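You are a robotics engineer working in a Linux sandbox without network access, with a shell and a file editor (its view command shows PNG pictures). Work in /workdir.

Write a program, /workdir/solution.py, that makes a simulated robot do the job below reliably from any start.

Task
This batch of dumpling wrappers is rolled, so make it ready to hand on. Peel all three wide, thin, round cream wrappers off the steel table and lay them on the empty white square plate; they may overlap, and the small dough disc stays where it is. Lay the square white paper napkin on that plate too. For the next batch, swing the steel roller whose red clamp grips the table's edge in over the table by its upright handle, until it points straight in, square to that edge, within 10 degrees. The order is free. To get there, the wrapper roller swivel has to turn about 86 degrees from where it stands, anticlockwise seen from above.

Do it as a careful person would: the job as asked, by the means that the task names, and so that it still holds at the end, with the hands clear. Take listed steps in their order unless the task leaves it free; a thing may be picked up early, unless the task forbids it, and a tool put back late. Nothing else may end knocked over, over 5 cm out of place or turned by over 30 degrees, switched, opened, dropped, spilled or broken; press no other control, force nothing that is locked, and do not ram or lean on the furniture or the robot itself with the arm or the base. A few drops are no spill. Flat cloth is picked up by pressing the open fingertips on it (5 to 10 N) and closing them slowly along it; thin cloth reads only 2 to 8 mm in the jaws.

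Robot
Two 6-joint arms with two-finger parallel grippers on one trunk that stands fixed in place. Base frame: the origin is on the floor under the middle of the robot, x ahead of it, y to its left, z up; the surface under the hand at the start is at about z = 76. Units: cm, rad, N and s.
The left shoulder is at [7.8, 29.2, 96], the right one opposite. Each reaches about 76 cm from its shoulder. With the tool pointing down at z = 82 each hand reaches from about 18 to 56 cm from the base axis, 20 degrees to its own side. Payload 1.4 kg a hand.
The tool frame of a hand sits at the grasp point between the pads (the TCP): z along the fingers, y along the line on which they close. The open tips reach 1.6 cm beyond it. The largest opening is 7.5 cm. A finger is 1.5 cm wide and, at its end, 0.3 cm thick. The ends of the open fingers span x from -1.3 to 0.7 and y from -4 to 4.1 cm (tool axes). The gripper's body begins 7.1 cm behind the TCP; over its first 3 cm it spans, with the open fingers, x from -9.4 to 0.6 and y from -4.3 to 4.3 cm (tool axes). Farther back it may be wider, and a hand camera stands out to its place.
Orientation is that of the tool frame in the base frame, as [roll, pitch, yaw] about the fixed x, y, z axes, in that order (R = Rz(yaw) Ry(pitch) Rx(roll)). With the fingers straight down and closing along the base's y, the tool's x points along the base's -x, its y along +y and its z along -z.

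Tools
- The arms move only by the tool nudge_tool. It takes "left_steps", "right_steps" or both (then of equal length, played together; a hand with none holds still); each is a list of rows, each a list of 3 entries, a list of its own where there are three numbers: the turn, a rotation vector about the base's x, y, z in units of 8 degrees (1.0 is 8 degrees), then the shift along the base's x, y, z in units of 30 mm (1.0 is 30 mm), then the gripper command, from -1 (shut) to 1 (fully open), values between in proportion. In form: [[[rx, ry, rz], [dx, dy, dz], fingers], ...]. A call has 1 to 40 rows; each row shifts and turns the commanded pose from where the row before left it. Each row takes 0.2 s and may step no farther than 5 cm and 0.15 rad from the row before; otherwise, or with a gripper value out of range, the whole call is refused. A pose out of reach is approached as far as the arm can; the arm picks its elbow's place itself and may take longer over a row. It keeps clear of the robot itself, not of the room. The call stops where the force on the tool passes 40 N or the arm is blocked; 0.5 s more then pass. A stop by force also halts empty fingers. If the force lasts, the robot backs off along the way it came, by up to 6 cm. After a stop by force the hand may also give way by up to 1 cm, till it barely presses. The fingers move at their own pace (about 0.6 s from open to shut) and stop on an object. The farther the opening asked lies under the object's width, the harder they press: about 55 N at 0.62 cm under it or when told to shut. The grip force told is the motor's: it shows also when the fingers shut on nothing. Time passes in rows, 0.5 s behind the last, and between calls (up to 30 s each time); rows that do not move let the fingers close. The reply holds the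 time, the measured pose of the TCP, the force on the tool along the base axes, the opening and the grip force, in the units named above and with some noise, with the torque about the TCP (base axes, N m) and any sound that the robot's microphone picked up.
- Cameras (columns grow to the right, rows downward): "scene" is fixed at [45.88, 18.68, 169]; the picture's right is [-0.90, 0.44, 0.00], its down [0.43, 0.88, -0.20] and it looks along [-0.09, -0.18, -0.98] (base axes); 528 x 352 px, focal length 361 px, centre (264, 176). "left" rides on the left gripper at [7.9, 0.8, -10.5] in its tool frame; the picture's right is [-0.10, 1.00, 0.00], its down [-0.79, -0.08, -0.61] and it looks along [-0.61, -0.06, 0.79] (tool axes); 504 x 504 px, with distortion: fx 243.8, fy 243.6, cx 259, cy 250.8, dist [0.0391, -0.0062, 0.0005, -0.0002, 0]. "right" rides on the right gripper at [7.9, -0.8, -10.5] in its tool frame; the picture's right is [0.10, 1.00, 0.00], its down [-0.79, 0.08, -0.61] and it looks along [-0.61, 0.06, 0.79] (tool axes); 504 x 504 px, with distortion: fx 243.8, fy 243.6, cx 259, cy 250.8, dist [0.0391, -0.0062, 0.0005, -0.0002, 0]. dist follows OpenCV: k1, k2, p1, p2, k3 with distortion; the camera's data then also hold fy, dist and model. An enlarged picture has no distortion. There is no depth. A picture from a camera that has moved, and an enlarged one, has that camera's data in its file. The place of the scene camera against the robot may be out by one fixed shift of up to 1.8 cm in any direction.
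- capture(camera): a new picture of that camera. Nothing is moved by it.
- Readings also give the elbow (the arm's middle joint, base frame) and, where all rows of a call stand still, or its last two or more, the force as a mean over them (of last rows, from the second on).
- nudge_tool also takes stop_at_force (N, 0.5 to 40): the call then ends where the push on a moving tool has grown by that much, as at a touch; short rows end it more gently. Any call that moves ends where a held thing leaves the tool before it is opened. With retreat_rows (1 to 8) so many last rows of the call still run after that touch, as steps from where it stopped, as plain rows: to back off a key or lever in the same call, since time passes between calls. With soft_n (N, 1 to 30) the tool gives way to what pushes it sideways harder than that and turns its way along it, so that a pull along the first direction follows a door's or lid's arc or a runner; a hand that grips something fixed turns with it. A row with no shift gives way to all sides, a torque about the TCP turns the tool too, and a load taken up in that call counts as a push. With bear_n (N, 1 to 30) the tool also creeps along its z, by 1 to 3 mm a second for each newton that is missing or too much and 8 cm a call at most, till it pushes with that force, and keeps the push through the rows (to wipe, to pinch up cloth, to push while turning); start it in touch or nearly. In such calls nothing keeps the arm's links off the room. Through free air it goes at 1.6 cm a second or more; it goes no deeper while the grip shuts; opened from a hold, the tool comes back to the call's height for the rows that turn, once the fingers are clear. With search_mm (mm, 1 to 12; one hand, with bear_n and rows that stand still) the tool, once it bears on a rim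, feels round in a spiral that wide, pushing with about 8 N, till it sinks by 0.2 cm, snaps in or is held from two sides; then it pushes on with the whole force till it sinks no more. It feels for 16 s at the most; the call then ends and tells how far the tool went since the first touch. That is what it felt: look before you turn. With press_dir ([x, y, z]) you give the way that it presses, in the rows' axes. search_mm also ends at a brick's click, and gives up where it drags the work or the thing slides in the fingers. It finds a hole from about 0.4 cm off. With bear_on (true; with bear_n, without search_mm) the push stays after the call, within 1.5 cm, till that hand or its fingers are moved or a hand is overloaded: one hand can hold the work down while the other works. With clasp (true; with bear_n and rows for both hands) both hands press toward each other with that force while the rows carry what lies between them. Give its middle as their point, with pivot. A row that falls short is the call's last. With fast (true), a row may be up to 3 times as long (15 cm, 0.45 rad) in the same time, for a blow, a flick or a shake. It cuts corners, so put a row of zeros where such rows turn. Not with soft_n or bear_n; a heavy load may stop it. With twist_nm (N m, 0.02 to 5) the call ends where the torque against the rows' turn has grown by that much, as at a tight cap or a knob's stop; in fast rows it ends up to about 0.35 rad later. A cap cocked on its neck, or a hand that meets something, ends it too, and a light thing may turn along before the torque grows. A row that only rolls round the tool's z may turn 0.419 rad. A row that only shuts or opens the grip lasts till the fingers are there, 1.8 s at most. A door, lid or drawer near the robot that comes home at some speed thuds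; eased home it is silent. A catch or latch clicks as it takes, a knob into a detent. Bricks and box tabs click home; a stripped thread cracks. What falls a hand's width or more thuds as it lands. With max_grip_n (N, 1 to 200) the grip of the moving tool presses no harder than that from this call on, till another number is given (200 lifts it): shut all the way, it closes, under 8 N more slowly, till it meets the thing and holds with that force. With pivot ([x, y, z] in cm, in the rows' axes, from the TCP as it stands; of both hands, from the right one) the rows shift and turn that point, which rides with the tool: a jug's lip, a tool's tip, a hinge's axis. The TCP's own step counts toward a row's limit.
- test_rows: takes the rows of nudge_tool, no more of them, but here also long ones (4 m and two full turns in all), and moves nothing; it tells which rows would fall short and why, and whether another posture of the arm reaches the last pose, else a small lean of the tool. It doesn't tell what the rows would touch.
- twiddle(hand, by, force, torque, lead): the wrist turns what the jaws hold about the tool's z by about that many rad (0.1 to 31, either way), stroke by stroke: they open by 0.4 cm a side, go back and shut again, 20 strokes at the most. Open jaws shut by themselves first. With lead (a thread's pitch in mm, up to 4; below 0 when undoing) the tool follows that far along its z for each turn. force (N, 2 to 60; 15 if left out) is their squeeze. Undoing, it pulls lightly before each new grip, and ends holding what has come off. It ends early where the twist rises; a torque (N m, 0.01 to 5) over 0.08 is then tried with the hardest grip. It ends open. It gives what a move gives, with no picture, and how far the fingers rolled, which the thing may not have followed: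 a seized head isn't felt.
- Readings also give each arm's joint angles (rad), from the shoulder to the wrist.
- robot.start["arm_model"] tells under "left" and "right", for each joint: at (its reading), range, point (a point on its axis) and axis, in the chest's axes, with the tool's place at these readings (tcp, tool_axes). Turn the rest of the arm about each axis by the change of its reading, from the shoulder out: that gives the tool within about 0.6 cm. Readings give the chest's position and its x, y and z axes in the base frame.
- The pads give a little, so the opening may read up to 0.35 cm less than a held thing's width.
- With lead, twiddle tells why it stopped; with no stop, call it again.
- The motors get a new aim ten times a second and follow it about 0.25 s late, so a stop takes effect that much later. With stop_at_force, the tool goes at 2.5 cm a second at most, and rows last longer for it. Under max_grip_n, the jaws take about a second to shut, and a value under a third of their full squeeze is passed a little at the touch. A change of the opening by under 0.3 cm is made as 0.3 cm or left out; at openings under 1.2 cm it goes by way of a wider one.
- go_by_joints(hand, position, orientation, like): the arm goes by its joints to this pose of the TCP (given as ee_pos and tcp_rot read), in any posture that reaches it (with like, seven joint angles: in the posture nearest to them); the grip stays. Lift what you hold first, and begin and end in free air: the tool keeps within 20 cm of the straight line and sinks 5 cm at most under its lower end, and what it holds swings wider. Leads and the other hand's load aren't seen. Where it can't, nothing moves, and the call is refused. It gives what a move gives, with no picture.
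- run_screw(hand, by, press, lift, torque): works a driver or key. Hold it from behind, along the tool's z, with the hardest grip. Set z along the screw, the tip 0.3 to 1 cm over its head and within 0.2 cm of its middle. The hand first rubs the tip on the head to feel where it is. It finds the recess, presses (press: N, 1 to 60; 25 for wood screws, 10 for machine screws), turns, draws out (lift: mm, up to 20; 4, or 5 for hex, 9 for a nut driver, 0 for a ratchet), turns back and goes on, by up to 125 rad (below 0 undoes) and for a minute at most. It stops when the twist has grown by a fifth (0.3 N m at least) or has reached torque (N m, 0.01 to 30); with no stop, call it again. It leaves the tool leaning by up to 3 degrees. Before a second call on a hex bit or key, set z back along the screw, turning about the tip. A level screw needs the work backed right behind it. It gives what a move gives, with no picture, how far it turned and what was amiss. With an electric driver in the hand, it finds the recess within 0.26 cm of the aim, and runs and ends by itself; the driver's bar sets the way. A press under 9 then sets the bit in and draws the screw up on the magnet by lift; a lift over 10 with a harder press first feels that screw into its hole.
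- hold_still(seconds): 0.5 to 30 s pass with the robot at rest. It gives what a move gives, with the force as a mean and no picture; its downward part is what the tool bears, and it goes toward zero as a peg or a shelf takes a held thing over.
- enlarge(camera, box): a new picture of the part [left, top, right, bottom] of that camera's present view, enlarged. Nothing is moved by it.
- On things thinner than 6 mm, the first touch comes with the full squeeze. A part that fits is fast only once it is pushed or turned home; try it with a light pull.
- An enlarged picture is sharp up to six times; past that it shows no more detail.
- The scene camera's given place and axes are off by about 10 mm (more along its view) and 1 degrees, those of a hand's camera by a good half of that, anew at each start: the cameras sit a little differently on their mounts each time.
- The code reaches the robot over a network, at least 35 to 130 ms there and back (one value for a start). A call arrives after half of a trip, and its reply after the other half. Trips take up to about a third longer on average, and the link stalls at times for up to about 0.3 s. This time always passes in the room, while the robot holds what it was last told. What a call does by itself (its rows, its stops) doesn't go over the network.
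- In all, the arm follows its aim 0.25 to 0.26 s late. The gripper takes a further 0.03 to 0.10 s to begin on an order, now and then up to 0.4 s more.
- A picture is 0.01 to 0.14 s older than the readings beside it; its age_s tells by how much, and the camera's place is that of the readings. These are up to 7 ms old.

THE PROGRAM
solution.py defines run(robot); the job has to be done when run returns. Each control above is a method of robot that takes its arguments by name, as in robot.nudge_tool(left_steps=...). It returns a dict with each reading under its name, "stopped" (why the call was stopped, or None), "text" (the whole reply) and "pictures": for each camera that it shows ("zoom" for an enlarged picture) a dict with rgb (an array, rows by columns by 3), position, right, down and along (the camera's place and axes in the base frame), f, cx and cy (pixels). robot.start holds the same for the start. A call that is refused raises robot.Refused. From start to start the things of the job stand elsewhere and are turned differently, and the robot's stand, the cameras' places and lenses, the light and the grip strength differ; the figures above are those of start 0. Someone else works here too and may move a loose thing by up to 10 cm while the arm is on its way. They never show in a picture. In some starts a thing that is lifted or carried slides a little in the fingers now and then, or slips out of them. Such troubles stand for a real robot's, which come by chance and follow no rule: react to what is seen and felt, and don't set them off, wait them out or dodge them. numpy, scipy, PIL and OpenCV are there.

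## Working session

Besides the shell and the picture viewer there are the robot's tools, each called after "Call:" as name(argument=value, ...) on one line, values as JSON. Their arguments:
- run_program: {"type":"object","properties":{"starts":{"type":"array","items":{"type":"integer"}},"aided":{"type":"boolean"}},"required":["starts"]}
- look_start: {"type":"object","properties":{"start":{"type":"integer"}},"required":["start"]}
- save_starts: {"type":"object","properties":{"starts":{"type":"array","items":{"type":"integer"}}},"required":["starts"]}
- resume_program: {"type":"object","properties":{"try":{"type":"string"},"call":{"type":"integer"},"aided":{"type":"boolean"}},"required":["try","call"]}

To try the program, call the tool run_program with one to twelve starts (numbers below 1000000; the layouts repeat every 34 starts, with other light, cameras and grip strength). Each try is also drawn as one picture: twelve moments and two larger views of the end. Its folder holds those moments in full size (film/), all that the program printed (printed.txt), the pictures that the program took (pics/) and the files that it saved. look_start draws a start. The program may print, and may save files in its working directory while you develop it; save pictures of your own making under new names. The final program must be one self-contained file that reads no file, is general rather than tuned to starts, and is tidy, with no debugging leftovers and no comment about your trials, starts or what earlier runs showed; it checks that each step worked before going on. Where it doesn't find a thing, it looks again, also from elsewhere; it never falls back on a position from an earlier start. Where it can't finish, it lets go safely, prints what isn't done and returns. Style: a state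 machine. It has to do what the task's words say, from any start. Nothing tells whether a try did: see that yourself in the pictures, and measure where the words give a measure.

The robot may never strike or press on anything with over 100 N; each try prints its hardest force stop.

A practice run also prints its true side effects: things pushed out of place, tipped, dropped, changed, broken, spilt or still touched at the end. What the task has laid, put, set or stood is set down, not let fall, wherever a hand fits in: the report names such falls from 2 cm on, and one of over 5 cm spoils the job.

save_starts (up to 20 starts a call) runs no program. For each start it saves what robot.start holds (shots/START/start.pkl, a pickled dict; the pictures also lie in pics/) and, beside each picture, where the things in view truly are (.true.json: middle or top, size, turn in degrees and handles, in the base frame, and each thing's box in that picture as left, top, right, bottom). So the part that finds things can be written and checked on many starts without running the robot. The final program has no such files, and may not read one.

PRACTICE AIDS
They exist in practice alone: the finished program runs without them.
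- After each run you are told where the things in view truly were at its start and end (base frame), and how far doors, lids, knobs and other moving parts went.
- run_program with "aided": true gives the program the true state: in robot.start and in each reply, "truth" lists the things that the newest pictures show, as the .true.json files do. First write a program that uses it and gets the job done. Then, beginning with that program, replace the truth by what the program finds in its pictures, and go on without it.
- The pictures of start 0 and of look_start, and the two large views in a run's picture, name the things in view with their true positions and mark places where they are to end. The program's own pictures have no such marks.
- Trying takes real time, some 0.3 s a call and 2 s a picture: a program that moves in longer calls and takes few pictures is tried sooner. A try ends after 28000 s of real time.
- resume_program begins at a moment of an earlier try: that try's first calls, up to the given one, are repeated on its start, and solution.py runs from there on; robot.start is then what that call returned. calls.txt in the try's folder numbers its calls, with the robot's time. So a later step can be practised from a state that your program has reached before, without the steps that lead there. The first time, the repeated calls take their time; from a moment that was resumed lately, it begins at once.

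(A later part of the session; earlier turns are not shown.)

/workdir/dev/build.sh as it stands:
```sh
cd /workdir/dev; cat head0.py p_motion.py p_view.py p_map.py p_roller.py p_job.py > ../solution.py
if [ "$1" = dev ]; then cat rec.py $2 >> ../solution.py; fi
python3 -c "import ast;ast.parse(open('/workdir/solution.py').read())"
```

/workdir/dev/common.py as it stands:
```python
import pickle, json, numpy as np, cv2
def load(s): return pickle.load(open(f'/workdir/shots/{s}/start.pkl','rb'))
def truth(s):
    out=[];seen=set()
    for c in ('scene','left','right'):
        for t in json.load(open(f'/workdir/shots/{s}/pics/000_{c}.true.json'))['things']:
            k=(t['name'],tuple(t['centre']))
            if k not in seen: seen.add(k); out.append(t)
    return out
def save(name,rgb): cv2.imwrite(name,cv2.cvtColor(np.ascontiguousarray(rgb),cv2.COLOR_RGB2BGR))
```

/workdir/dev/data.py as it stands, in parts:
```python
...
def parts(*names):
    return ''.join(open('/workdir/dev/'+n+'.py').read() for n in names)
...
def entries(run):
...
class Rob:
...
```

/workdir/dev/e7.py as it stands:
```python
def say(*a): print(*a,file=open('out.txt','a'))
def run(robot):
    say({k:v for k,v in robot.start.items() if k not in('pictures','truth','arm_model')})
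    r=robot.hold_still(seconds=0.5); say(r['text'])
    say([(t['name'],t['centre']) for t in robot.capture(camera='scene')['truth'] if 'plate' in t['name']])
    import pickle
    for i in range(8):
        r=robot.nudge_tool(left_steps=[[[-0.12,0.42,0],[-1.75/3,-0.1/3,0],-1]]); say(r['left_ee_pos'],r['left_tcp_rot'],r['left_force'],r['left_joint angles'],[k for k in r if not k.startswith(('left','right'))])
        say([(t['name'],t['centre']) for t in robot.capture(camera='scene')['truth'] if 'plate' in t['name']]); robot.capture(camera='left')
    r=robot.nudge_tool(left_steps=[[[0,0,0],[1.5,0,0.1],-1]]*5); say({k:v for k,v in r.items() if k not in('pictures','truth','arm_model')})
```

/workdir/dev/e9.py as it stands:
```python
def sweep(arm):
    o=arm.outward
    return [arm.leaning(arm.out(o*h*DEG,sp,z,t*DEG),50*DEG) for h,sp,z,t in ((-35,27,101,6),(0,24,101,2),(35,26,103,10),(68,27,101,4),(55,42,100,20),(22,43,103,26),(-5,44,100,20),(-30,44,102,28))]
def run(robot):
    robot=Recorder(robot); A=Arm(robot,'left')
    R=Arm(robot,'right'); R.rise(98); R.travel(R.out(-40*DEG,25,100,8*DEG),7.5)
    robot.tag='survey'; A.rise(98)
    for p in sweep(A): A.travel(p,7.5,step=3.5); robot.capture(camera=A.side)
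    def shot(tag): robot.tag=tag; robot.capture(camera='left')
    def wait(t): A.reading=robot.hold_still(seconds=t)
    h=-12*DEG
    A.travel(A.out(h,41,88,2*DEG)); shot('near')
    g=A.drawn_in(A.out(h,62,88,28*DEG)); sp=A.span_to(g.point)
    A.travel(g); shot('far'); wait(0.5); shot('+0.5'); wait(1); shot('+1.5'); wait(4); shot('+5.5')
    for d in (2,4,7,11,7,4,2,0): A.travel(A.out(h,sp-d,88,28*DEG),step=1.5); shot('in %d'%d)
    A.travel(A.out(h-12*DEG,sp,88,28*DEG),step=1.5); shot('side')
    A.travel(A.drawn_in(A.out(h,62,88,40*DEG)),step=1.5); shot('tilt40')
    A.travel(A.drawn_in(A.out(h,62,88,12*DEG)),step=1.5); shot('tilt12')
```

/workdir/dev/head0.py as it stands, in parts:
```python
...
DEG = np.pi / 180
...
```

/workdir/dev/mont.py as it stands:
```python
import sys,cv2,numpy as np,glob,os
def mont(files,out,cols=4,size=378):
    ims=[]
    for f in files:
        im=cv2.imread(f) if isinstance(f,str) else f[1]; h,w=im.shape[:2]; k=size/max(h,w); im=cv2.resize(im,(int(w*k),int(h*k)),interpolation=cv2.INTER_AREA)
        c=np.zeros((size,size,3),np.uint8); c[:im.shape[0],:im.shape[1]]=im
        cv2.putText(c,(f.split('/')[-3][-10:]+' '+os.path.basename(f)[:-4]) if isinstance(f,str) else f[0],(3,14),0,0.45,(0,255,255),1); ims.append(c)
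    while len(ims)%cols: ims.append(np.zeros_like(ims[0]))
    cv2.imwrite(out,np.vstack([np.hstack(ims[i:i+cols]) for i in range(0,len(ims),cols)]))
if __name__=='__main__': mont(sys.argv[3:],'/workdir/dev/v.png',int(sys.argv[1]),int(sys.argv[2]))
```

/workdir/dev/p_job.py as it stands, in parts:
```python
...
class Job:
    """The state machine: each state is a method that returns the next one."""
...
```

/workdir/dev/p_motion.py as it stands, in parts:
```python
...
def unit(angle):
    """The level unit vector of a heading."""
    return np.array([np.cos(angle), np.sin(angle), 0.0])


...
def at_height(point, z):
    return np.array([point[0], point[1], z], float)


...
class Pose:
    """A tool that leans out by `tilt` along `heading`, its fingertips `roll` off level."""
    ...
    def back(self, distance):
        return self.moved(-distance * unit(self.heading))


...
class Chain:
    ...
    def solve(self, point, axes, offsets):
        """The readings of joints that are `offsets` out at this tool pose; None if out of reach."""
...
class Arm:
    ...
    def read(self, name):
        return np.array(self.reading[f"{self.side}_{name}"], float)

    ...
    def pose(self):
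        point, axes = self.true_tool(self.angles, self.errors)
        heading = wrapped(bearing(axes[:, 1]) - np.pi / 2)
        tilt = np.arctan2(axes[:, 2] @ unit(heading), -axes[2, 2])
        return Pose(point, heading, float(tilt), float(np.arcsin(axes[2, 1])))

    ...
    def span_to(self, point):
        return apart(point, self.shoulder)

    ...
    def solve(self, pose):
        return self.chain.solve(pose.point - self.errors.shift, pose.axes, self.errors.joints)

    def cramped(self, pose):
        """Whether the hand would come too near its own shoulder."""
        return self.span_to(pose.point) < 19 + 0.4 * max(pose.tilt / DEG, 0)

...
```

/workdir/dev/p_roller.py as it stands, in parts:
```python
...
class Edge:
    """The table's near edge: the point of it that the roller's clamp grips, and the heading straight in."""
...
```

```bash
cd /workdir; cat runs/014_start1000/out.txt
```

```text
survey #0 t58 l -> choose loose [('w', [47.5, 26.6]), ('w', [65.4, 14.3]), ('w', [59.5, 26.4]), ('n', [65.0, -2.9])] plate [44.52  8.08] roller -89.4 err [array([ 0.3,  0.8, -0.7, -2.7, -0.9,  3. ]), array([-0.3,  0.3, -0.9,  4. ,  0.4, -0.9])]
look #35 t74 l -> pinch wrapper [65.54 14.44] flat True tilt 36
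     at z80.2 press 0 err [ 0.18 -0.33  1.03] tilt 0.8 roll 0.2 Fz 1.3
     at z77.7 press 8 err [ 0.18 -0.11  0.15] tilt 0.8 roll 0.1 Fz 8.1
        cmd 3.0 roll 1.77 M -0.20
        cmd 1.8 roll 1.01 M -0.21
        cmd 0.6 roll 0.31 M -0.03
        cmd -0.6 roll -0.06 M 0.14
        cmd -1.8 roll -0.45 M 0.23
        cmd -3.0 roll -1.59 M 0.25
pinch #39 t98 l -> carry w 0.29 level 0.34
carry #54 t103 l -> lay w 0.26 plate [44.48  8.05] e0.95 s0.67
     at z78.6 press 3 err [0.16 0.08 0.39] tilt 0.7 roll 0.2 Fz 3.7
lay #56 t114 l -> check 
check #62 t116 l -> choose cream 44 laid [1]
look #64 t122 l -> pinch wrapper [59.53 26.6 ] flat True tilt 19
     at z80.2 press 0 err [ 0.08 -0.14  0.71] tilt 0.6 roll -0.0 Fz 1.2
     at z77.7 press 8 err [-0.02 -0.17  0.27] tilt 0.1 roll -0.1 Fz 9.5
        cmd 3.3 roll 2.08 M -0.33
        cmd 2.1 roll 1.32 M -0.28
        cmd 0.9 roll 0.55 M -0.13
        cmd -0.3 roll 0.19 M 0.11
        cmd -1.5 roll -0.35 M 0.32
        cmd -2.7 roll -1.34 M 0.34
pinch #68 t145 l -> carry w 0.41 level 0.34
carry #83 t149 l -> lay w 0.38 plate [44.53  8.05] e0.95 s0.67
     at z78.6 press 3 err [ 0.2  -0.1   0.67] tilt 0.8 roll -0.1 Fz 4.5
lay #85 t161 l -> check 
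check #91 t163 l -> choose cream 63 laid [2]
look #93 t168 l -> pinch wrapper [47.34 26.68] flat True tilt 2
     at z80.2 press 0 err [ 0.26 -0.04  0.72] tilt 0.6 roll -0.0 Fz 0.7
     at z77.7 press 8 err [ 0.07 -0.05  0.31] tilt 0.3 roll -0.1 Fz 8.9
        cmd 3.3 roll 2.21 M -0.28
        cmd 2.1 roll 1.71 M -0.24
        cmd 0.9 roll 0.80 M -0.11
        cmd -0.3 roll 0.01 M 0.12
        cmd -1.5 roll -0.65 M 0.27
        cmd -2.7 roll -1.45 M 0.28
pinch #97 BLOCKED stopped in row 4 (left hand): the held thing left the tool; the commanded pose is now the measured one [46.71 26.69 79.57] w 0.0
recover #112 t202 l -> choose 
look #113 t206 l -> pinch wrapper [47.3  26.82] flat True tilt 2
     at z80.2 press 0 err [ 0.28 -0.11  0.54] tilt 0.7 roll -0.2 Fz 1.3
     at z77.7 press 8 err [ 0.09 -0.14  0.3 ] tilt 0.4 roll -0.3 Fz 8.2
        cmd 3.4 roll 2.27 M -0.33
        cmd 2.2 roll 1.98 M -0.19
        cmd 1.0 roll 0.91 M -0.15
        cmd -0.2 roll 0.12 M -0.08
        cmd -1.4 roll -0.39 M 0.27
        cmd -2.6 roll -1.34 M 0.28
pinch #117 t226 l -> carry w 0.29 level 0.20
carry #132 t230 l -> lay w 0.29 plate [44.56  8.1 ] e0.95 s0.65
     at z78.6 press 3 err [-0.04 -0.14  0.47] tilt 0.2 roll -0.2 Fz 3.9
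lay #134 t242 l -> check 
check #140 t245 l -> choose cream 87 laid [3]
look #142 t256 l -> choose napkin [65.47 -3.13] flat True tilt 41
look #150 t280 r -> pinch napkin [65.2  -2.93] flat True tilt 32
     at z80.2 press 0 err [-0.07 -0.15  0.53] tilt 0.3 roll -0.3 Fz 1.8
     at z77.7 press 7 err [ 0.34 -0.11 -0.12] tilt 0.8 roll -0.2 Fz 7.0
pinch #157 t296 r -> carry w 0.17 level 0.00
carry #164 t300 r -> lay w 0.17 plate [44.71  8.32] e0.95 s0.74
     at z79.8 press 0 err [-0.07 -0.18  0.37] tilt 0.2 roll -0.1 Fz 0.9
lay #166 t330 r -> check 
check #171 t332 r -> choose cream 71 laid [3, 1]
find_handle #173 t332 r -> finish roller -89.0
finish #173 t340 r -> None 
```

View /workdir/runs/014_start1000/film.png

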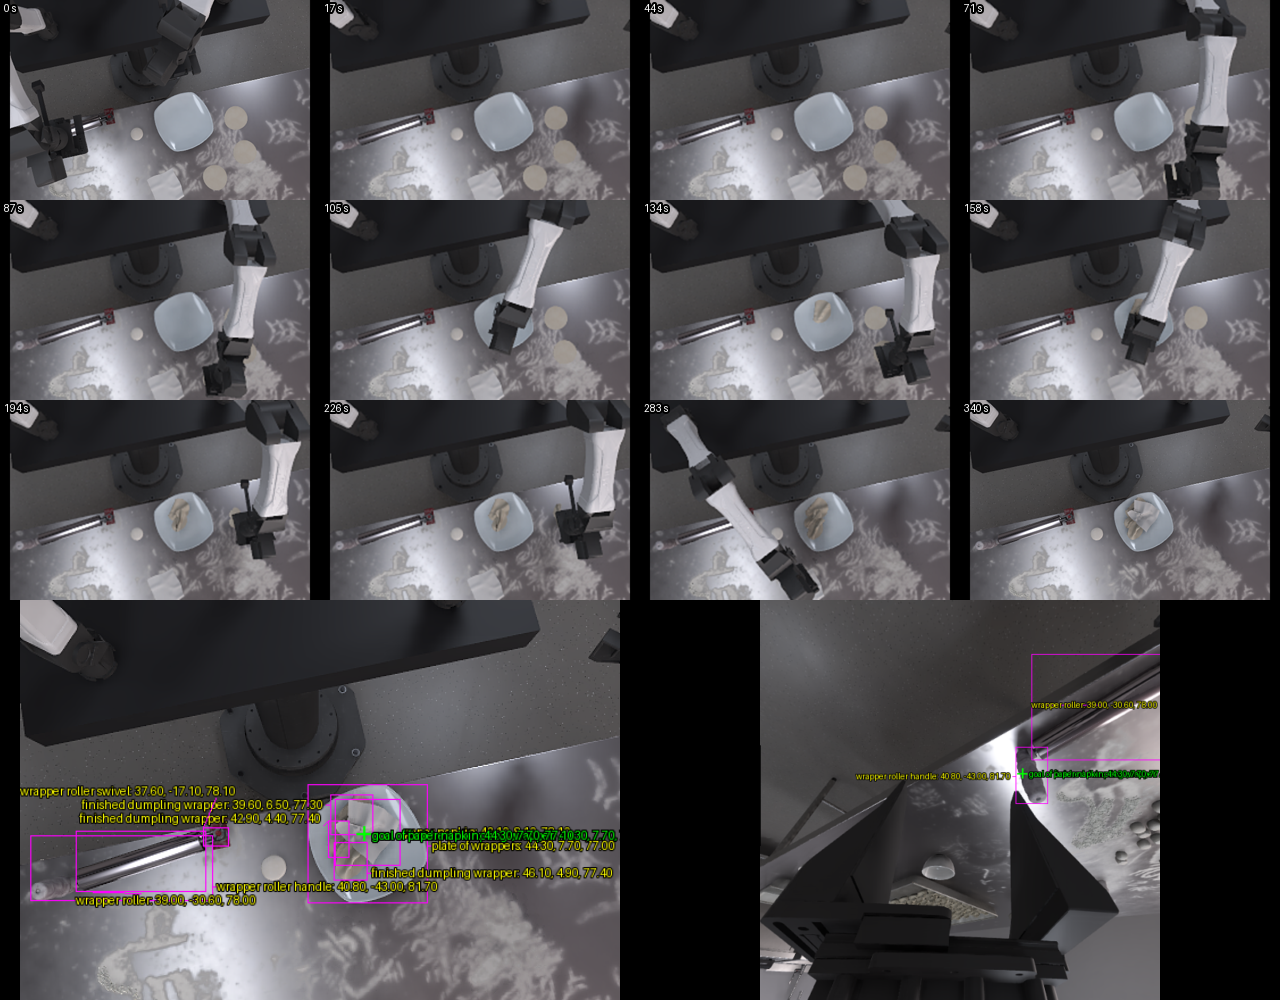

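```bash
cd /workdir; cat > dev/t27.py <<'E'
import sys; sys.path.insert(0,'/workdir/dev')
from data import *
exec(parts('head0','p_motion','p_view','p_map','p_roller','p_job'))
np.set_printoptions(precision=2,suppress=True,linewidth=200)
st,P,L=entries('014_start1000')
job=Job(Rob(st)); job.edge=Edge(np.array([34.8,-17.9,76]),0.0)
arm=job.arms[1]
for tilt in (30,40,45,50,55):
  for aside in (0,15,30,45,-15):
    s=''
    for h in np.arange(-90,2,10):
        p=Pose(at_height(job.edge.pivot+27.2*unit(h*DEG),83),(h+aside)*DEG,tilt*DEG)
        a=arm.solve(p); s+= 'c' if arm.cramped(p) else ('.' if a is None else 'o')
        s+= '' 
    print(tilt,aside,s, ''.join('.' if arm.solve(Pose(at_height(job.edge.pivot+27.2*unit(h*DEG),83),(h+aside)*DEG,tilt*DEG)) is None else 'o' for h in np.arange(-90,2,10)))
print(arm.chain.limits, arm.shoulder)
E
python3 dev/t27.py; grep -n "roller\|arc" dev/e9.py dev/e7.py dev/e6.py | head -30
```

```text
30 0 oooooooooo oooooooooo
30 15 oooooooooo oooooooooo
30 30 ooooooooo. ooooooooo.
30 45 ooooooooo. ooooooooo.
30 -15 ooooooooo. ooooooooo.
40 0 cooooooooo oooooooooo
40 15 cooooooooo oooooooooo
40 30 cooooooooo oooooooooo
40 45 cooooooooo oooooooooo
40 -15 cooooooooo oooooooooo
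45 0 cooooooooo oooooooooo
45 15 cooooooooo oooooooooo
45 30 cooooooooo oooooooooo
45 45 cooooooooo oooooooooo
45 -15 cooooooooo oooooooooo
50 0 ccoooooooo oooooooooo
50 15 ccoooooooo oooooooooo
50 30 ccoooooooo oooooooooo
50 45 ccoooooooo oooooooooo
50 -15 ccoooooooo oooooooooo
55 0 ccoooooooo oooooooooo
55 15 ccoooooooo oooooooooo
55 30 ccoooooooo oooooooooo
55 45 ccoooooooo oooooooooo
55 -15 ccoooooooo oooooooooo
[[-2.51  2.95]
 [-1.47  1.99]
 [ 0.5   2.98]
 [-1.47  1.47]
 [ 0.1   3.04]
 [-1.99  1.99]] [  5.99 -30.01  91.91]
dev/e6.py:4:def roll(A): return np.arcsin(A.read_axes[2,1])/DEG
dev/e6.py:9:    out=[]; base=np.arcsin(A.command(g)[1][2,1])/DEG
dev/e6.py:16:    say('  r0 %.2f base %.2f new %.2f'%(r0,base,np.arcsin(A.command(g)[1][2,1])/DEG))
```

```bash
cd /workdir; ls runs/014_start1000/pics | grep png | tr '\n' ' '; ls runs/014_start1000/film
```

```text
000_left.png 000_right.png 000_scene.png 005_right.png 008_right.png 010_right.png 013_right.png 015_right.png 018_right.png 020_right.png 023_right.png 027_left.png 029_left.png 032_left.png 034_left.png 037_left.png 039_left.png 042_left.png 044_left.png 047_left.png 049_left.png 071_left.png 081_left.png 084_left.png 086_left.png 107_left.png 116_left.png 118_left.png 121_left.png 141_left.png 144_left.png 163_left.png 172_left.png 174_left.png 177_left.png 179_left.png 185_right.png 187_right.png 189_right.png 200_right.png 208_right.png 00_0s.png
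01_17s.png
02_44s.png
03_71s.png
04_87s.png
05_105s.png
06_134s.png
07_158s.png
08_194s.png
09_226s.png
10_283s.png
11_340s.png
```

```bash
cd /workdir; python3 - <<'E'
p='dev/p_motion.py'; s=open(p).read()
s=s.replace("return self.span_to(pose.point) < 19 + 0.4 * max(pose.tilt / DEG, 0)","return self.span_to(pose.back(0.4 * max(pose.tilt / DEG, 0)).point) < 19")
open(p,'w').write(s)
E
cd runs/014_start1000/pics; python3 ../../../dev/mont.py 4 400 049_left.png 071_left.png 081_left.png 107_left.png 116_left.png 163_left.png 172_left.png 189_right.png 200_right.png 208_right.png; ls -la /workdir/dev/v.png; cat ../calls.txt | sed -n '38,64p' | cut -c1-150
```

```text
-rw-r--r-- 1 agent agent 1721218 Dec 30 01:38 /workdir/dev/v.png
38 73.6 s nudge_tool
39 73.7 s capture
40 75.3 s nudge_tool
41 76.9 s nudge_tool
42 80.2 s nudge_tool
43 81.0 s nudge_tool
44 82.0 s nudge_tool
45 83.1 s nudge_tool
46 84.1 s nudge_tool
47 85.1 s nudge_tool
48 86.2 s nudge_tool
49 87.2 s nudge_tool
50 88.6 s nudge_tool
51 92.5 s nudge_tool
52 94.2 s nudge_tool
53 96.4 s nudge_tool
54 98.2 s nudge_tool
55 102.9 s nudge_tool
56 103.1 s capture
57 104.6 s nudge_tool
58 106.7 s nudge_tool
59 107.9 s nudge_tool
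60 110.9 s nudge_tool
61 112.0 s nudge_tool
62 114.0 s nudge_tool
63 116.4 s nudge_tool
64 116.6 s captureTraceback (most recent call last):
  File "/workdir/runs/014_start1000/pics/../../../dev/mont.py", line 10, in <module>
    if __name__=='__main__': mont(sys.argv[3:],'/workdir/dev/v.png',int(sys.argv[1]),int(sys.argv[2]))
                             ~~~~^^^^^^^^^^^^^^^^^^^^^^^^^^^^^^^^^^^^^^^^^^^^^^^^^^^^^^^^^^^^^^^^^^^^^
  File "/workdir/runs/014_start1000/pics/../../../dev/mont.py", line 7, in mont
    cv2.putText(c,(f.split('/')[-3][-10:]+' '+os.path.basename(f)[:-4]) if isinstance(f,str) else f[0],(3,14),0,0.45,(0,255,255),1); ims.append(c)
                   ~~~~~~~~~~~~^^^^
IndexError: list index out of range
```

View /workdir/dev/v.png

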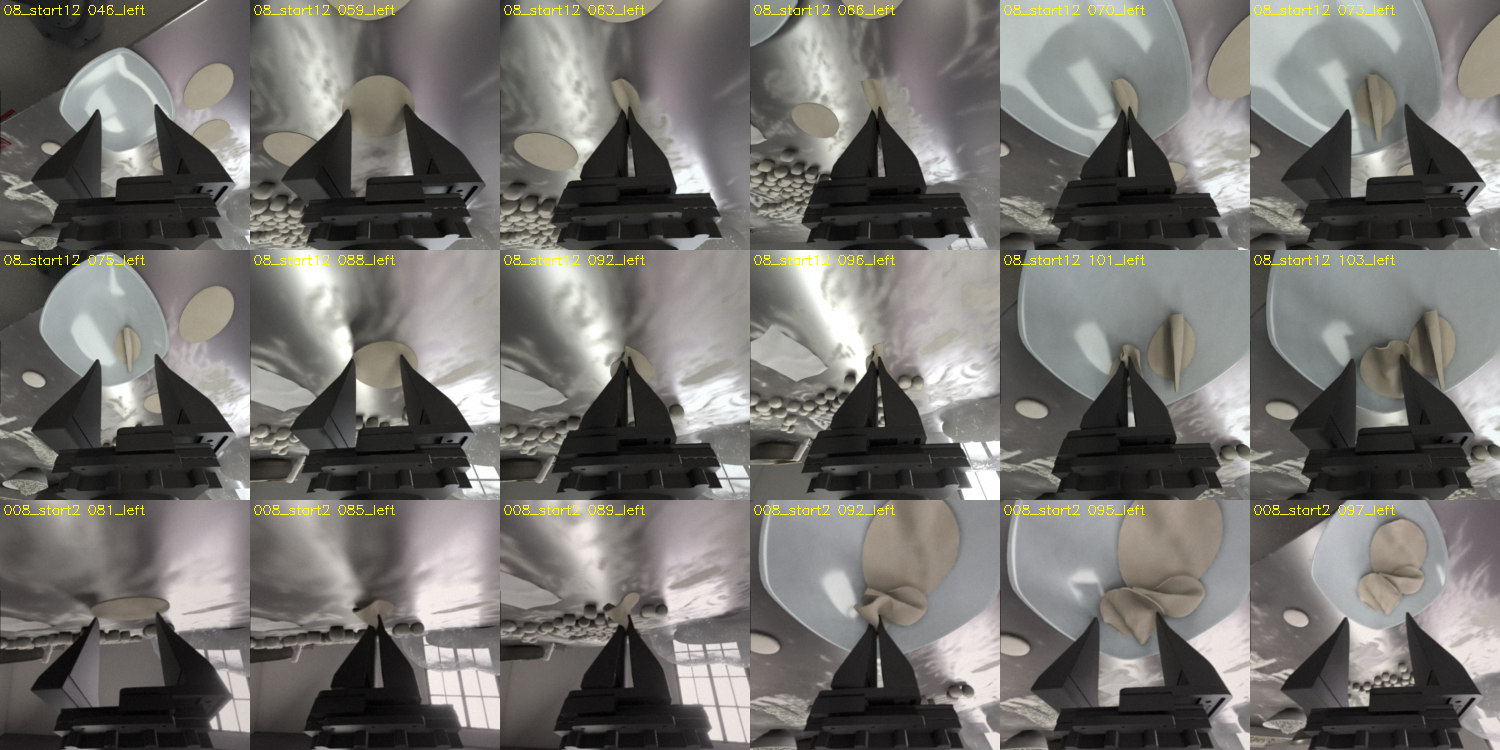

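```bash
cd /workdir; P=/workdir/runs/014_start1000/pics; python3 dev/mont.py 5 300 $P/{049_left,071_left,081_left,107_left,116_left,163_left,172_left,189_right,200_right,208_right}.png
```

```text
(no output)
```

View /workdir/dev/v.png

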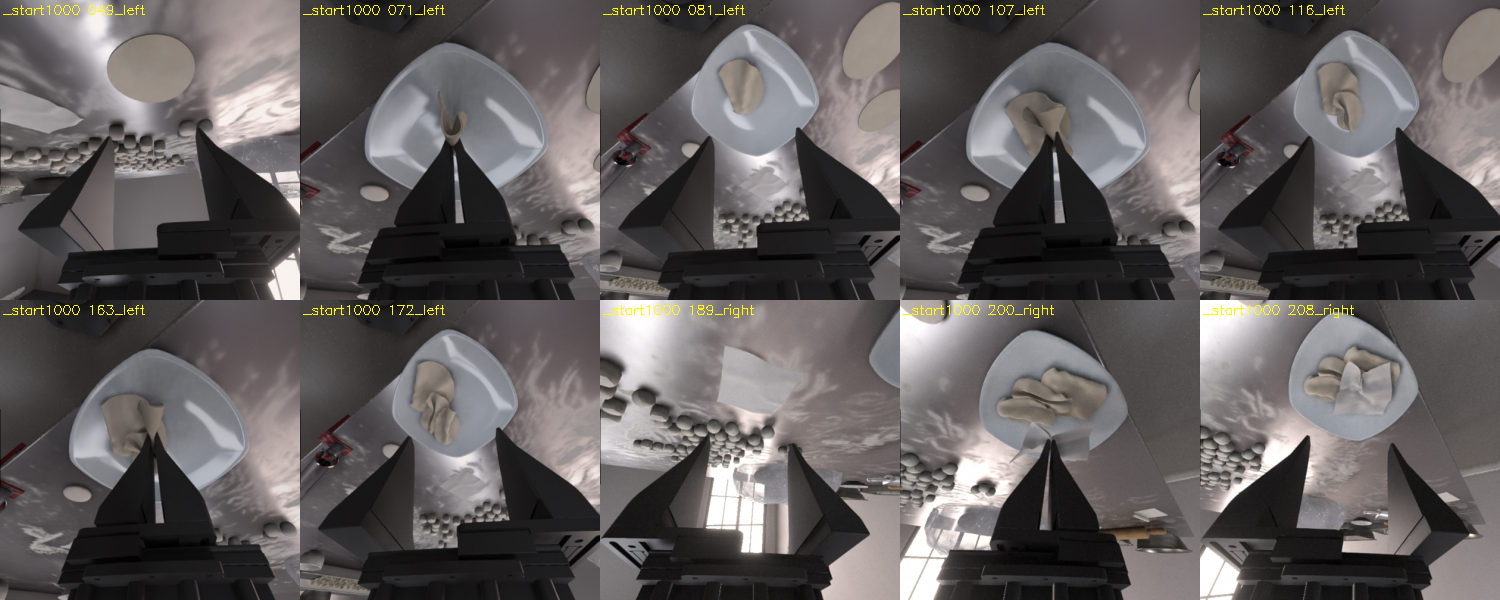

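```bash
cd /workdir; sh dev/build.sh dev
```

```text
(no output)
```

Call:
run_program(starts=[1022,1038,1040])

```text
start 1022: the program ran to its end; ended at 496 s after 263 calls; force stops 0; side effects: none; picture: runs/015_start1022/film.png
truly, at the start (base frame, cm): finished dumpling wrapper middle [64.0, 31.0, 76.1], its own corners [[61.2, 33.9, 76.1], [61.2, 28.3, 76.1], [66.9, 28.0, 76.1], [66.8, 33.7, 76.1]], 100% lying open; plate of wrappers middle [49.7, 14.9, 77.0], turned -165.0 degrees; finished dumpling wrapper middle [52.0, 31.0, 76.1], its own corners [[49.1, 33.9, 76.1], [49.2, 28.2, 76.1], [55.0, 28.0, 76.1], [54.9, 33.9, 76.1]], 100% lying open; finished dumpling wrapper middle [70.0, 19.0, 76.1], its own corners [[67.2, 22.0, 76.1], [66.9, 16.1, 76.1], [73.1, 16.5, 76.1], [73.0, 21.8, 76.1]], 100% lying open; paper napkin middle [70.0, 2.0, 76.1], its own corners [[63.9, 5.5, 76.0], [65.9, -3.7, 76.0], [75.5, -1.9, 76.0], [73.7, 7.4, 76.1]], 100% lying open; wrapper roller swivel middle [42.6, -12.1, 78.1], turned to 0.0 degrees (shut 0.0, open 360.0); wrapper roller middle [44.0, -25.6, 78.0], turned to 0.0 degrees (shut 0.0, open 360.0); wrapper roller handle middle [45.8, -38.0, 81.7], turned to -0.0 degrees (shut 0.0, open 30.0); dough disc middle [50.0, -4.0, 76.5]
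truly, at the end (base frame, cm): finished dumpling wrapper middle [48.8, 11.2, 77.4], its own corners [[48.7, 14.2, 77.0], [46.8, 11.9, 79.2], [48.6, 8.3, 77.2], [51.7, 9.6, 77.4]], 65% lying open; plate of wrappers middle [49.7, 14.9, 77.0], turned -165.0 degrees; finished dumpling wrapper middle [52.4, 12.5, 77.5], its own corners [[49.9, 14.8, 77.5], [49.6, 11.8, 77.2], [54.4, 9.4, 78.2], [55.4, 14.3, 77.0]], 79% lying open; finished dumpling wrapper middle [44.9, 13.0, 77.4], its own corners [[45.6, 16.3, 77.5], [41.6, 14.8, 77.9], [44.5, 9.4, 77.4], [47.7, 11.0, 76.9]], 76% lying open; paper napkin middle [49.4, 17.6, 77.6], its own corners [[44.3, 18.5, 79.1], [46.9, 12.3, 79.2], [55.3, 15.1, 77.1], [50.8, 23.4, 77.7]], 81% lying open; wrapper roller swivel middle [43.1, -11.7, 78.1], turned to 81.1 degrees (shut 0.0, open 360.0)
truly, parts that move: wrapper roller swivel turns from 0 (shut) to 360 (open) degrees: 0 at the start, -2.6 to 81.1 on the way, 81.1 at the end; wrapper roller turns from 0 (shut) to 360 (open) degrees: 0 at the start, -1019.8 to 33.6 on the way, -1019.8 at the end; wrapper roller handle turns from 0 (shut) to 30 (open) degrees: -0 at the start, -0 to -0 on the way, -0 at the end
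Not done: 1 napkin(s) not seen on the plate.

start 1038: the program ran to its end; ended at 354 s after 202 calls; force stops 0; side effects: none; picture: runs/015_start1038/film.png
truly, at the start (base frame, cm): finished dumpling wrapper middle [19.8, 70.7, 76.1], its own corners [[15.8, 70.8, 76.1], [19.8, 66.8, 76.1], [23.9, 70.7, 76.1], [19.9, 74.7, 76.1]], 100% lying open; plate of wrappers middle [22.9, 49.4, 77.0], turned -139.0 degrees; finished dumpling wrapper middle [11.3, 62.2, 76.1], its own corners [[7.2, 62.2, 76.1], [11.3, 58.3, 76.1], [15.6, 62.2, 76.1], [11.3, 66.3, 76.1]], 100% lying open; finished dumpling wrapper middle [32.5, 66.5, 76.1], its own corners [[28.4, 66.6, 76.1], [32.4, 62.3, 76.1], [36.5, 66.9, 76.1], [32.6, 70.6, 76.1]], 100% lying open; paper napkin middle [44.5, 54.5, 76.1], its own corners [[37.8, 52.6, 76.0], [45.7, 47.5, 76.0], [51.2, 55.6, 76.0], [43.3, 60.9, 76.1]], 100% lying open; wrapper roller swivel middle [35.2, 25.1, 78.1], turned to 0.0 degrees (shut 0.0, open 360.0); dough disc middle [34.6, 36.0, 76.5]; wrapper roller middle [45.7, 16.6, 78.0], turned to 0.0 degrees (shut 0.0, open 360.0); wrapper roller handle middle [55.8, 9.1, 81.7], turned to -0.0 degrees (shut 0.0, open 30.0)
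truly, at the end (base frame, cm): plate of wrappers middle [22.9, 49.4, 77.0], turned -139.0 degrees; finished dumpling wrapper middle [19.6, 49.1, 77.0], its own corners [[16.5, 47.0, 77.8], [21.7, 45.5, 76.9], [22.6, 51.6, 77.2], [17.5, 52.6, 77.2]], 100% lying open; paper napkin middle [20.8, 51.0, 78.6], its own corners [[16.1, 46.9, 79.1], [23.4, 45.4, 78.3], [26.4, 54.2, 79.7], [17.4, 55.5, 77.7]], 85% lying open; dough disc middle [34.6, 36.0, 76.5]; wrapper roller middle [44.8, 35.2, 78.0], turned to -1037.4 degrees (shut 0.0, open 360.0); wrapper roller handle middle [53.5, 44.3, 81.7], turned to -0.0 degrees (shut 0.0, open 30.0); dough piece middle [44.5, 65.6, 77.2]; dough piece middle [51.6, 63.0, 77.2]; dough piece middle [48.5, 69.1, 77.2]; dough piece middle [55.0, 61.5, 77.2]; dough piece middle [39.7, 76.3, 77.1]; dough piece middle [52.4, 66.5, 77.2]; dough piece middle [48.2, 72.4, 77.3]; dough piece middle [38.6, 79.2, 77.2]; dough piece middle [61.4, 46.9, 77.3]; dough piece middle [55.4, 65.6, 77.2]
truly, parts that move: wrapper roller swivel turns from 0 (shut) to 360 (open) degrees: 0 at the start, -2.3 to 83.1 on the way, 83.1 at the end; wrapper roller turns from 0 (shut) to 360 (open) degrees: 0 at the start, -1037.4 to 27.6 on the way, -1037.4 at the end; wrapper roller handle turns from 0 (shut) to 30 (open) degrees: -0 at the start, -0 to -0 on the way, -0 at the end
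Stopped in pinch: stopped in row 4 (left hand): the held thing left the tool; the commanded pose is now the measured one
Done.

start 1040: the program ran to its end; ended at 624 s after 303 calls; force stops 0; side effects: none; picture: runs/015_start1040/film.png
truly, at the start (base frame, cm): finished dumpling wrapper middle [59.0, 26.0, 76.1], its own corners [[56.2, 28.9, 76.1], [56.2, 23.3, 76.1], [61.9, 23.0, 76.1], [61.8, 28.8, 76.1]], 100% lying open; plate of wrappers middle [48.4, 10.8, 77.0], turned 6.0 degrees; finished dumpling wrapper middle [47.0, 26.0, 76.1], its own corners [[44.1, 28.9, 76.1], [44.2, 23.2, 76.1], [50.0, 23.0, 76.1], [49.9, 28.9, 76.1]], 100% lying open; finished dumpling wrapper middle [65.0, 14.0, 76.1], its own corners [[62.2, 17.0, 76.1], [61.9, 11.1, 76.1], [68.1, 11.5, 76.1], [68.0, 16.8, 76.1]], 100% lying open; paper napkin middle [65.0, -3.0, 76.1], its own corners [[58.9, 0.5, 76.0], [60.9, -8.7, 76.0], [70.5, -6.9, 76.0], [68.7, 2.4, 76.1]], 100% lying open; wrapper roller swivel middle [37.6, -17.1, 78.1], turned to 0.0 degrees (shut 0.0, open 360.0); wrapper roller middle [39.1, -30.6, 78.0], turned to 0.0 degrees (shut 0.0, open 360.0); wrapper roller handle middle [40.8, -43.0, 81.7], turned to -0.0 degrees (shut 0.0, open 30.0); dough disc middle [45.0, -9.0, 76.5]; dough piece middle [70.2, -22.9, 77.2]
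truly, at the end (base frame, cm): finished dumpling wrapper middle [48.2, 13.3, 77.5], its own corners [[45.9, 13.5, 78.6], [46.0, 11.8, 77.2], [49.3, 15.5, 77.6], [51.3, 14.0, 77.4]], 50% lying open; plate of wrappers middle [48.4, 10.8, 77.0], turned 6.0 degrees; finished dumpling wrapper middle [51.5, 11.8, 77.5], its own corners [[47.9, 11.3, 77.7], [50.6, 8.8, 77.5], [54.2, 11.9, 77.0], [51.9, 15.4, 77.5]], 82% lying open; finished dumpling wrapper middle [46.4, 14.5, 77.1], its own corners [[43.0, 16.7, 77.5], [44.1, 11.1, 76.9], [50.0, 12.9, 76.9], [48.6, 17.7, 77.9]], 100% lying open; paper napkin middle [65.0, -3.0, 76.1], its own corners [[58.9, 0.5, 76.0], [60.9, -8.7, 76.0], [70.5, -6.9, 76.0], [68.7, 2.4, 76.1]], 100% lying open; wrapper roller swivel middle [38.1, -16.7, 78.1], turned to 80.8 degrees (shut 0.0, open 360.0)
truly, parts that move: wrapper roller swivel turns from 0 (shut) to 360 (open) degrees: 0 at the start, -3.5 to 80.8 on the way, 80.8 at the end; wrapper roller turns from 0 (shut) to 360 (open) degrees: 0 at the start, -1015.4 to 43.6 on the way, -1015.4 at the end; wrapper roller handle turns from 0 (shut) to 30 (open) degrees: -0 at the start, -0 to -0 on the way, -0 at the end
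Not done: 1 napkin(s) not seen on the plate.
```

```bash
cd /workdir; for s in 1022 1038 1040; do echo == $s; grep -v "^   " runs/015_start$s/out.txt | cut -c1-230; done
```

```text
== 1022
survey #0 t54 l -> choose loose [('w', [69.6, 19.5]), ('w', [51.5, 31.5]), ('w', [63.5, 31.4]), ('n', [69.4, 2.4])] plate [49.3  15.18] roller -87.2 err [array([ 0. ,  0.9, -1.4,  0.8,  1.4,  3.7]), array([-0. ,  1.2, -0.8, -0.2, 
look #34 t74 l -> pinch wrapper [69.83 19.84] flat True tilt 40
pinch #39 t108 l -> carry w 0.26 level -0.16
carry #54 t114 l -> lay w 0.26 plate [49.52 15.14] e0.92 s0.65
lay #56 t124 l -> check 
check #62 t127 l -> choose cream 38 laid [1]
look #64 t132 l -> pinch wrapper [63.72 31.8 ] flat True tilt 28
pinch #68 t158 l -> carry w 0.49 level 0.31
carry #83 t162 l -> lay w 0.49 plate [49.62 15.1 ] e0.91 s0.64
lay #85 t174 l -> check 
check #91 t176 l -> choose cream 62 laid [2]
look #93 t181 l -> pinch wrapper [51.58 31.61] flat True tilt 2
pinch #97 t205 l -> carry w 0.30 level 0.38
carry #112 t208 l -> lay w 0.26 plate [49.58 15.15] e0.91 s0.64
lay #114 t220 l -> check 
check #120 t222 l -> choose cream 91 laid [3]
look #122 t232 l -> pinch napkin [69.76  2.43] flat True tilt 42
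pinch #128 t249 l -> carry w 0.17 level 0.38
carry #135 t254 l -> lay w 0.17 plate [49.6  15.46] e0.88 s0.68
lay #137 t265 l -> check 
check #142 t268 l -> choose cream 84 laid [3]
choose #144 t268 l -> survey 
survey #144 t325 l -> choose loose [] plate [49.27 15.16] roller -87.2 err [array([ 0. ,  0.9, -1.4,  0.8,  1.4,  3.7]), array([-0. ,  1.2, -0.8, -0.2, -2.7, -1.5])]
choose #179 t325 l -> survey 
survey #179 t388 l -> choose loose [] plate [49.25 15.24] roller -87.2 err [array([ 0. ,  0.9, -1.4,  0.8,  1.4,  3.7]), array([-0. ,  1.2, -0.8, -0.2, -2.7, -1.5])]
choose #213 t388 l -> survey 
survey #213 t447 l -> choose loose [] plate [49.33 15.16] roller -87.2 err [array([ 0. ,  0.9, -1.4,  0.8,  1.4,  3.7]), array([-0. ,  1.2, -0.8, -0.2, -2.7, -1.5])]
find_handle #247 t458 r -> grip_handle roller -83.6
grip_handle #250 t468 r -> swing w 3.10 off [-1.   -0.13  0.01] tilt 55
swing #254 t481 r -> leave_handle 
leave_handle #256 t487 r -> choose roller -1.5
find_handle #259 t491 r -> choose roller -2.6
finish #262 t496 r -> None 
== 1038
survey #0 t55 l -> choose loose [('w', [32.4, 67.0]), ('w', [10.8, 63.0]), ('w', [19.5, 71.6]), ('n', [44.2, 54.7])] plate [22.64 49.82] roller -42.2 err [array([-0.3,  0.6, -1.5,  0.4, -1.1, -1.6]), array([-0.6,  0.4, -0.1,  1.3,
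look #35 t73 l -> pinch wrapper [32.51 67.09] flat True tilt 2
pinch #40 t99 l -> carry w 0.31 level 0.92
carry #55 t104 l -> lay w 0.31 plate [23.26 50.44] e0.64 s0.67
lay #57 t114 l -> check 
check #63 t116 l -> choose cream 57 laid [1]
look #65 t122 l -> pinch wrapper [19.64 71.66] flat True tilt 2
pinch #69 BLOCKED stopped in row 4 (left hand): the held thing left the tool; the commanded pose is now the measured one [19.42 71.3  79.73] w 0.0
recover #84 t146 l -> choose 
look #85 t150 l -> pinch wrapper [18.75 71.75] flat True tilt 2
pinch #89 t175 l -> carry w 0.62 level 1.01
carry #104 t179 l -> lay w 0.29 plate [23.32 50.51] e0.67 s0.65
lay #106 t190 l -> check 
check #112 t192 l -> choose cream 64 laid [2]
look #114 t196 l -> pinch wrapper [11.08 63.36] flat True tilt 2
pinch #118 t220 l -> choose w 7.50 level 0.83
look #134 t223 l -> pinch wrapper [11.3 63.1] flat True tilt 2
pinch #138 t248 l -> carry w 0.20 level 0.88
carry #153 t251 l -> lay w 0.20 plate [23.19 50.42] e0.69 s0.67
lay #155 t267 l -> check 
check #161 t269 l -> choose cream 84 laid [3]
look #163 t278 l -> pinch napkin [44.23 54.84] flat True tilt 2
pinch #169 t291 l -> carry w 0.15 level 0.88
carry #176 t295 l -> lay w 0.15 plate [22.97 50.4 ] e0.81 s0.72
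lay #178 t307 l -> check 
check #183 t308 l -> choose cream 28 laid [3, 1]
find_handle #185 t316 l -> grip_handle roller -83.4
grip_handle #189 t327 l -> swing w 3.12 off [-0.47 -0.51  0.41] tilt 40
swing #193 t340 l -> leave_handle 
leave_handle #195 t346 l -> choose roller -2.8
find_handle #198 t350 l -> choose roller -0.9
finish #201 t354 l -> None 
== 1040
survey #0 t56 l -> choose loose [('w', [65.5, 14.5]), ('w', [59.6, 26.6]), ('w', [47.5, 26.8]), ('n', [65.0, -2.7])] plate [48.79 11.32] roller -89.4 err [array([ 0.5,  0.8, -0.9, -4.1,  0.5,  3.5]), array([-0.6,  0.5, -1. , -0.2,
look #34 t73 l -> pinch wrapper [66.06 14.58] flat True tilt 36
pinch #38 t103 l -> carry w 0.28 level 0.72
carry #53 t109 l -> lay w 0.28 plate [48.79 11.22] e0.88 s0.64
lay #55 t126 l -> check 
check #61 t128 l -> choose cream 54 laid [1]
look #63 t132 l -> pinch wrapper [59.8  26.73] flat True tilt 22
pinch #67 t154 l -> carry w 0.28 level 1.02
carry #82 t157 l -> lay w 0.28 plate [48.81 11.24] e0.88 s0.62
lay #84 t169 l -> check 
check #90 t171 l -> choose cream 62 laid [2]
look #92 t175 l -> pinch wrapper [47.43 26.77] flat True tilt 2
pinch #96 t195 l -> carry w 0.22 level 1.31
carry #111 t198 l -> lay w 0.20 plate [48.81 11.26] e0.88 s0.62
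lay #113 t215 l -> check 
check #119 t218 l -> choose cream 88 laid [3]
look #121 t228 l -> choose napkin [65.7 -3.1] flat True tilt 42
look #129 t256 r -> choose napkin [65.7 -3.1] flat True tilt 36
choose #136 t256 r -> survey 
survey #136 t318 l -> choose loose [('n', [64.8, -2.7])] plate [48.72 11.29] roller -89.4 err [array([ 0.5,  0.8, -0.9, -4.1,  0.5,  3.5]), array([-0.6,  0.5, -1. , -0.2, -1.2, -0.9])]
look #171 t332 l -> choose napkin [65.69 -3.14] flat True tilt 42
look #179 t361 r -> choose napkin [65.69 -3.14] flat True tilt 36
choose #186 t361 r -> survey 
survey #186 t427 l -> choose loose [('n', [65.0, -2.7])] plate [48.74 11.33] roller -89.4 err [array([ 0.5,  0.8, -0.9, -4.1,  0.5,  3.5]), array([-0.6,  0.5, -1. , -0.2, -1.2, -0.9])]
look #221 t441 l -> choose napkin [65.81 -2.9 ] flat True tilt 42
look #229 t467 r -> choose napkin [65.81 -2.9 ] flat True tilt 36
choose #236 t467 r -> survey 
survey #236 t529 l -> choose loose [('n', [64.8, -2.7])] plate [48.71 11.36] roller -89.4 err [array([ 0.5,  0.8, -0.9, -4.1,  0.5,  3.5]), array([-0.6,  0.5, -1. , -0.2, -1.2, -0.9])]
look #271 t543 l -> choose napkin [65.69 -3.14] flat True tilt 42
look #279 t572 r -> choose napkin [65.69 -3.14] flat True tilt 36
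find_handle #286 t585 r -> grip_handle roller -83.3
grip_handle #290 t595 r -> swing w 3.11 off [-0.94 -0.18  0.24] tilt 40
swing #294 t609 r -> leave_handle 
leave_handle #296 t615 r -> choose roller -2.1
find_handle #299 t619 r -> choose roller -3.0
finish #302 t624 r -> None 
```

```bash
cd /workdir
python3 - <<'E'
import json,sys
sys.path.insert(0,'dev')
from common import *
for t in truth(0):
    if 'wrapper' in t['name'] and 'finished' in t['name']: print(t); break
from data import *
for run in ('014_start1000','015_start1038'):
    st,P,L=entries(run)
    for i,e in enumerate(L):
        if e['tag']=='pinch' and 'max_grip_n' in e['args']:
            print(run,i,[ (x['r']['left_grip_width'],x['r']['left_ee_pos'][2],x['r']['left_force'][2]) for x in L[i-1:i+3] if 'left_grip_width' in x['r']])
E
cat dev/e7.py | cut -c1-250; cat dev/e5.py | cut -c1-220
```

```text
{'name': 'finished dumpling wrapper', 'centre': [59.0, 31.0, 76.1], 'corners': [[62.9, 30.5, 76.1], [59.5, 35.0, 76.1], [55.0, 31.5, 76.1], [59.1, 26.9, 76.1]], 'top_z': 76.1, 'own_corners': [[56.2, 33.9, 76.1], [56.2, 28.3, 76.1], [61.9, 28.0, 76.1], [61.8, 33.7, 76.1]], 'lies_open': 1.0, 'box': [224, 311, 258, 346]}
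014_start1000 51 [(1.39, 76.91, 7.4), (0.29, 76.92, 6.7), (0.29, 77.07, 0.5), (0.29, 80.02, -3.2)]
014_start1000 80 [(1.36, 77.39, 8.4), (0.41, 77.38, 9.6), (0.41, 77.57, 1.2), (0.41, 81.21, -0.7)]
014_start1000 109 [(1.36, 77.71, 9.1), (0.0, 77.72, 8.8), (0.0, 77.81, 1.5), (0.0, 79.4, -0.6)]
014_start1000 129 [(1.42, 77.72, 9.5), (0.29, 77.73, 9.0), (0.29, 77.81, 2.7), (0.29, 81.48, -1.8)]
014_start1000 161 [(7.51, 99.39, -0.1), (7.51, 99.39, -0.8), (7.51, 99.39, 0.1), (7.51, 99.39, 0.0)]
015_start1038 52 [(1.3, 77.96, 9.0), (0.33, 77.97, 9.4), (0.31, 78.08, 2.2), (0.31, 81.27, -2.7)]
015_start1038 81 [(1.34, 78.14, 9.7), (0.0, 78.3, 9.8), (0.0, 78.43, 3.1), (0.0, 79.62, 0.3)]
015_start1038 101 [(1.39, 78.18, 10.1), (0.64, 78.18, 10.1), (0.64, 78.3, 2.5), (0.62, 81.37, -2.9)]
015_start1038 130 [(1.3, 78.12, 10.7), (0.0, 78.13, 10.6), (0.0, 78.2, 4.3), (0.0, 81.66, -1.9)]
015_start1038 150 [(1.32, 78.09, 12.1), (0.35, 78.09, 13.1), (0.2, 78.2, 3.5), (0.2, 82.1, -2.4)]
015_start1038 173 [(1.52, 77.69, 6.4), (0.15, 77.69, 6.8), (0.15, 77.8, 1.9), (0.15, 86.99, -1.9)]
def say(*a): print(*a,file=open('out.txt','a'))
def run(robot):
    say({k:v for k,v in robot.start.items() if k not in('pictures','truth','arm_model')})
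    r=robot.hold_still(seconds=0.5); say(r['text'])
    say([(t['name'],t['centre']) for t in robot.capture(camera='scene')['truth'] if 'plate' in t['name']])
    import pickle
    for i in range(8):
        r=robot.nudge_tool(left_steps=[[[-0.12,0.42,0],[-1.75/3,-0.1/3,0],-1]]); say(r['left_ee_pos'],r['left_tcp_rot'],r['left_force'],r['left_joint angles'],[k for k in r if not k.startswith(('left','right'))])
        say([(t['name'],t['centre']) for t in robot.capture(camera='scene')['truth'] if 'plate' in t['name']]); robot.capture(camera='left')
    r=robot.nudge_tool(left_steps=[[[0,0,0],[1.5,0,0.1],-1]]*5); say({k:v for k,v in r.items() if k not in('pictures','truth','arm_model')})
def say(*a): print(*a,file=open('out.txt','a'))
def things(robot,name,cam='scene'):
    r=robot.capture(camera=cam); return [t for t in r['truth'] if name in t['name']]
def roll(A): return np.arcsin(A.read_axes[2,1])/DEG
def st(A,tag): say(tag,A.reading['t'],A.place,'tilt %.1f roll %.2f'%(A.pose.tilt/DEG,roll(A)),'F',A.reading[A.side+'_force'],'M',A.reading[A.side+'_moment'],'w',A.width)
def rolled(A,g,r,F):
    p,ax=A.command(g,F); return p,turn_matrix(unit(g.heading)*r*DEG)@ax
def level(A,g,F):
    out=[]
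    for r in (0,2,4,6,4,2,0,-2,-4,-6,-4,-2,0):
        A.play([rolled(A,g,r,F)],dwell=1); st(A,'  r%d'%r); out.append((r,roll(A),A.place[2]))
    return out
def run(robot):
    L=Arm(robot,'left'); R=Arm(robot,'right'); T=robot.start['truth']; A=L
    W=sorted([t['centre'] for t in T if 'dumpling' in t['name']])
    P=np.array([t['centre'] for t in T if 'plate' in t['name']][0])
    R.rise(98); R.travel(R.out(-20*DEG,22,100,10*DEG))
    if W[0][0]<20:
        for tilt in (-10,0,16):
          for span in (14,18,22):
            g=L.out(L.heading_to(W[0]),span,77.5,tilt*DEG); m=L.out(L.heading_to(W[0]),30,90,0)
            rows=[[(turn_between(a,b)/(8*DEG)).tolist(),((q-p)/3).tolist(),1] for (p,a),(q,b) in ((L.aim,L.command(m)),(L.command(m),L.command(g)))]
            r=robot.test_rows(left_steps=rows); say(tilt,span,L.reaches(g),r['text'][:400],[k for k in r])
        W=W[::-1]
    for c,F,tilt in ((W[0],8,2),(W[1],12,16)):
        c=np.array(c); u=unit(A.heading_to(c)); g=A.leaning(at_height(c,77.5),tilt*DEG,46*DEG); say('====',c,F,g.tilt/DEG)
        A.rise(86); A.travel(g.at(85),6); A.follow([g.at(80)]); st(A,'above')
        A.follow([g.at(77.7)],step=0.6); A.follow([g],step=0.5,press=F,dwell=1); st(A,'pressed'); robot.capture(camera='left')
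        level(A,g,F)
        A.follow([g.at(77.7)],step=0.8); A.rise(84); say([t['centre'] for t in things(robot,'dumpling','left')])
```

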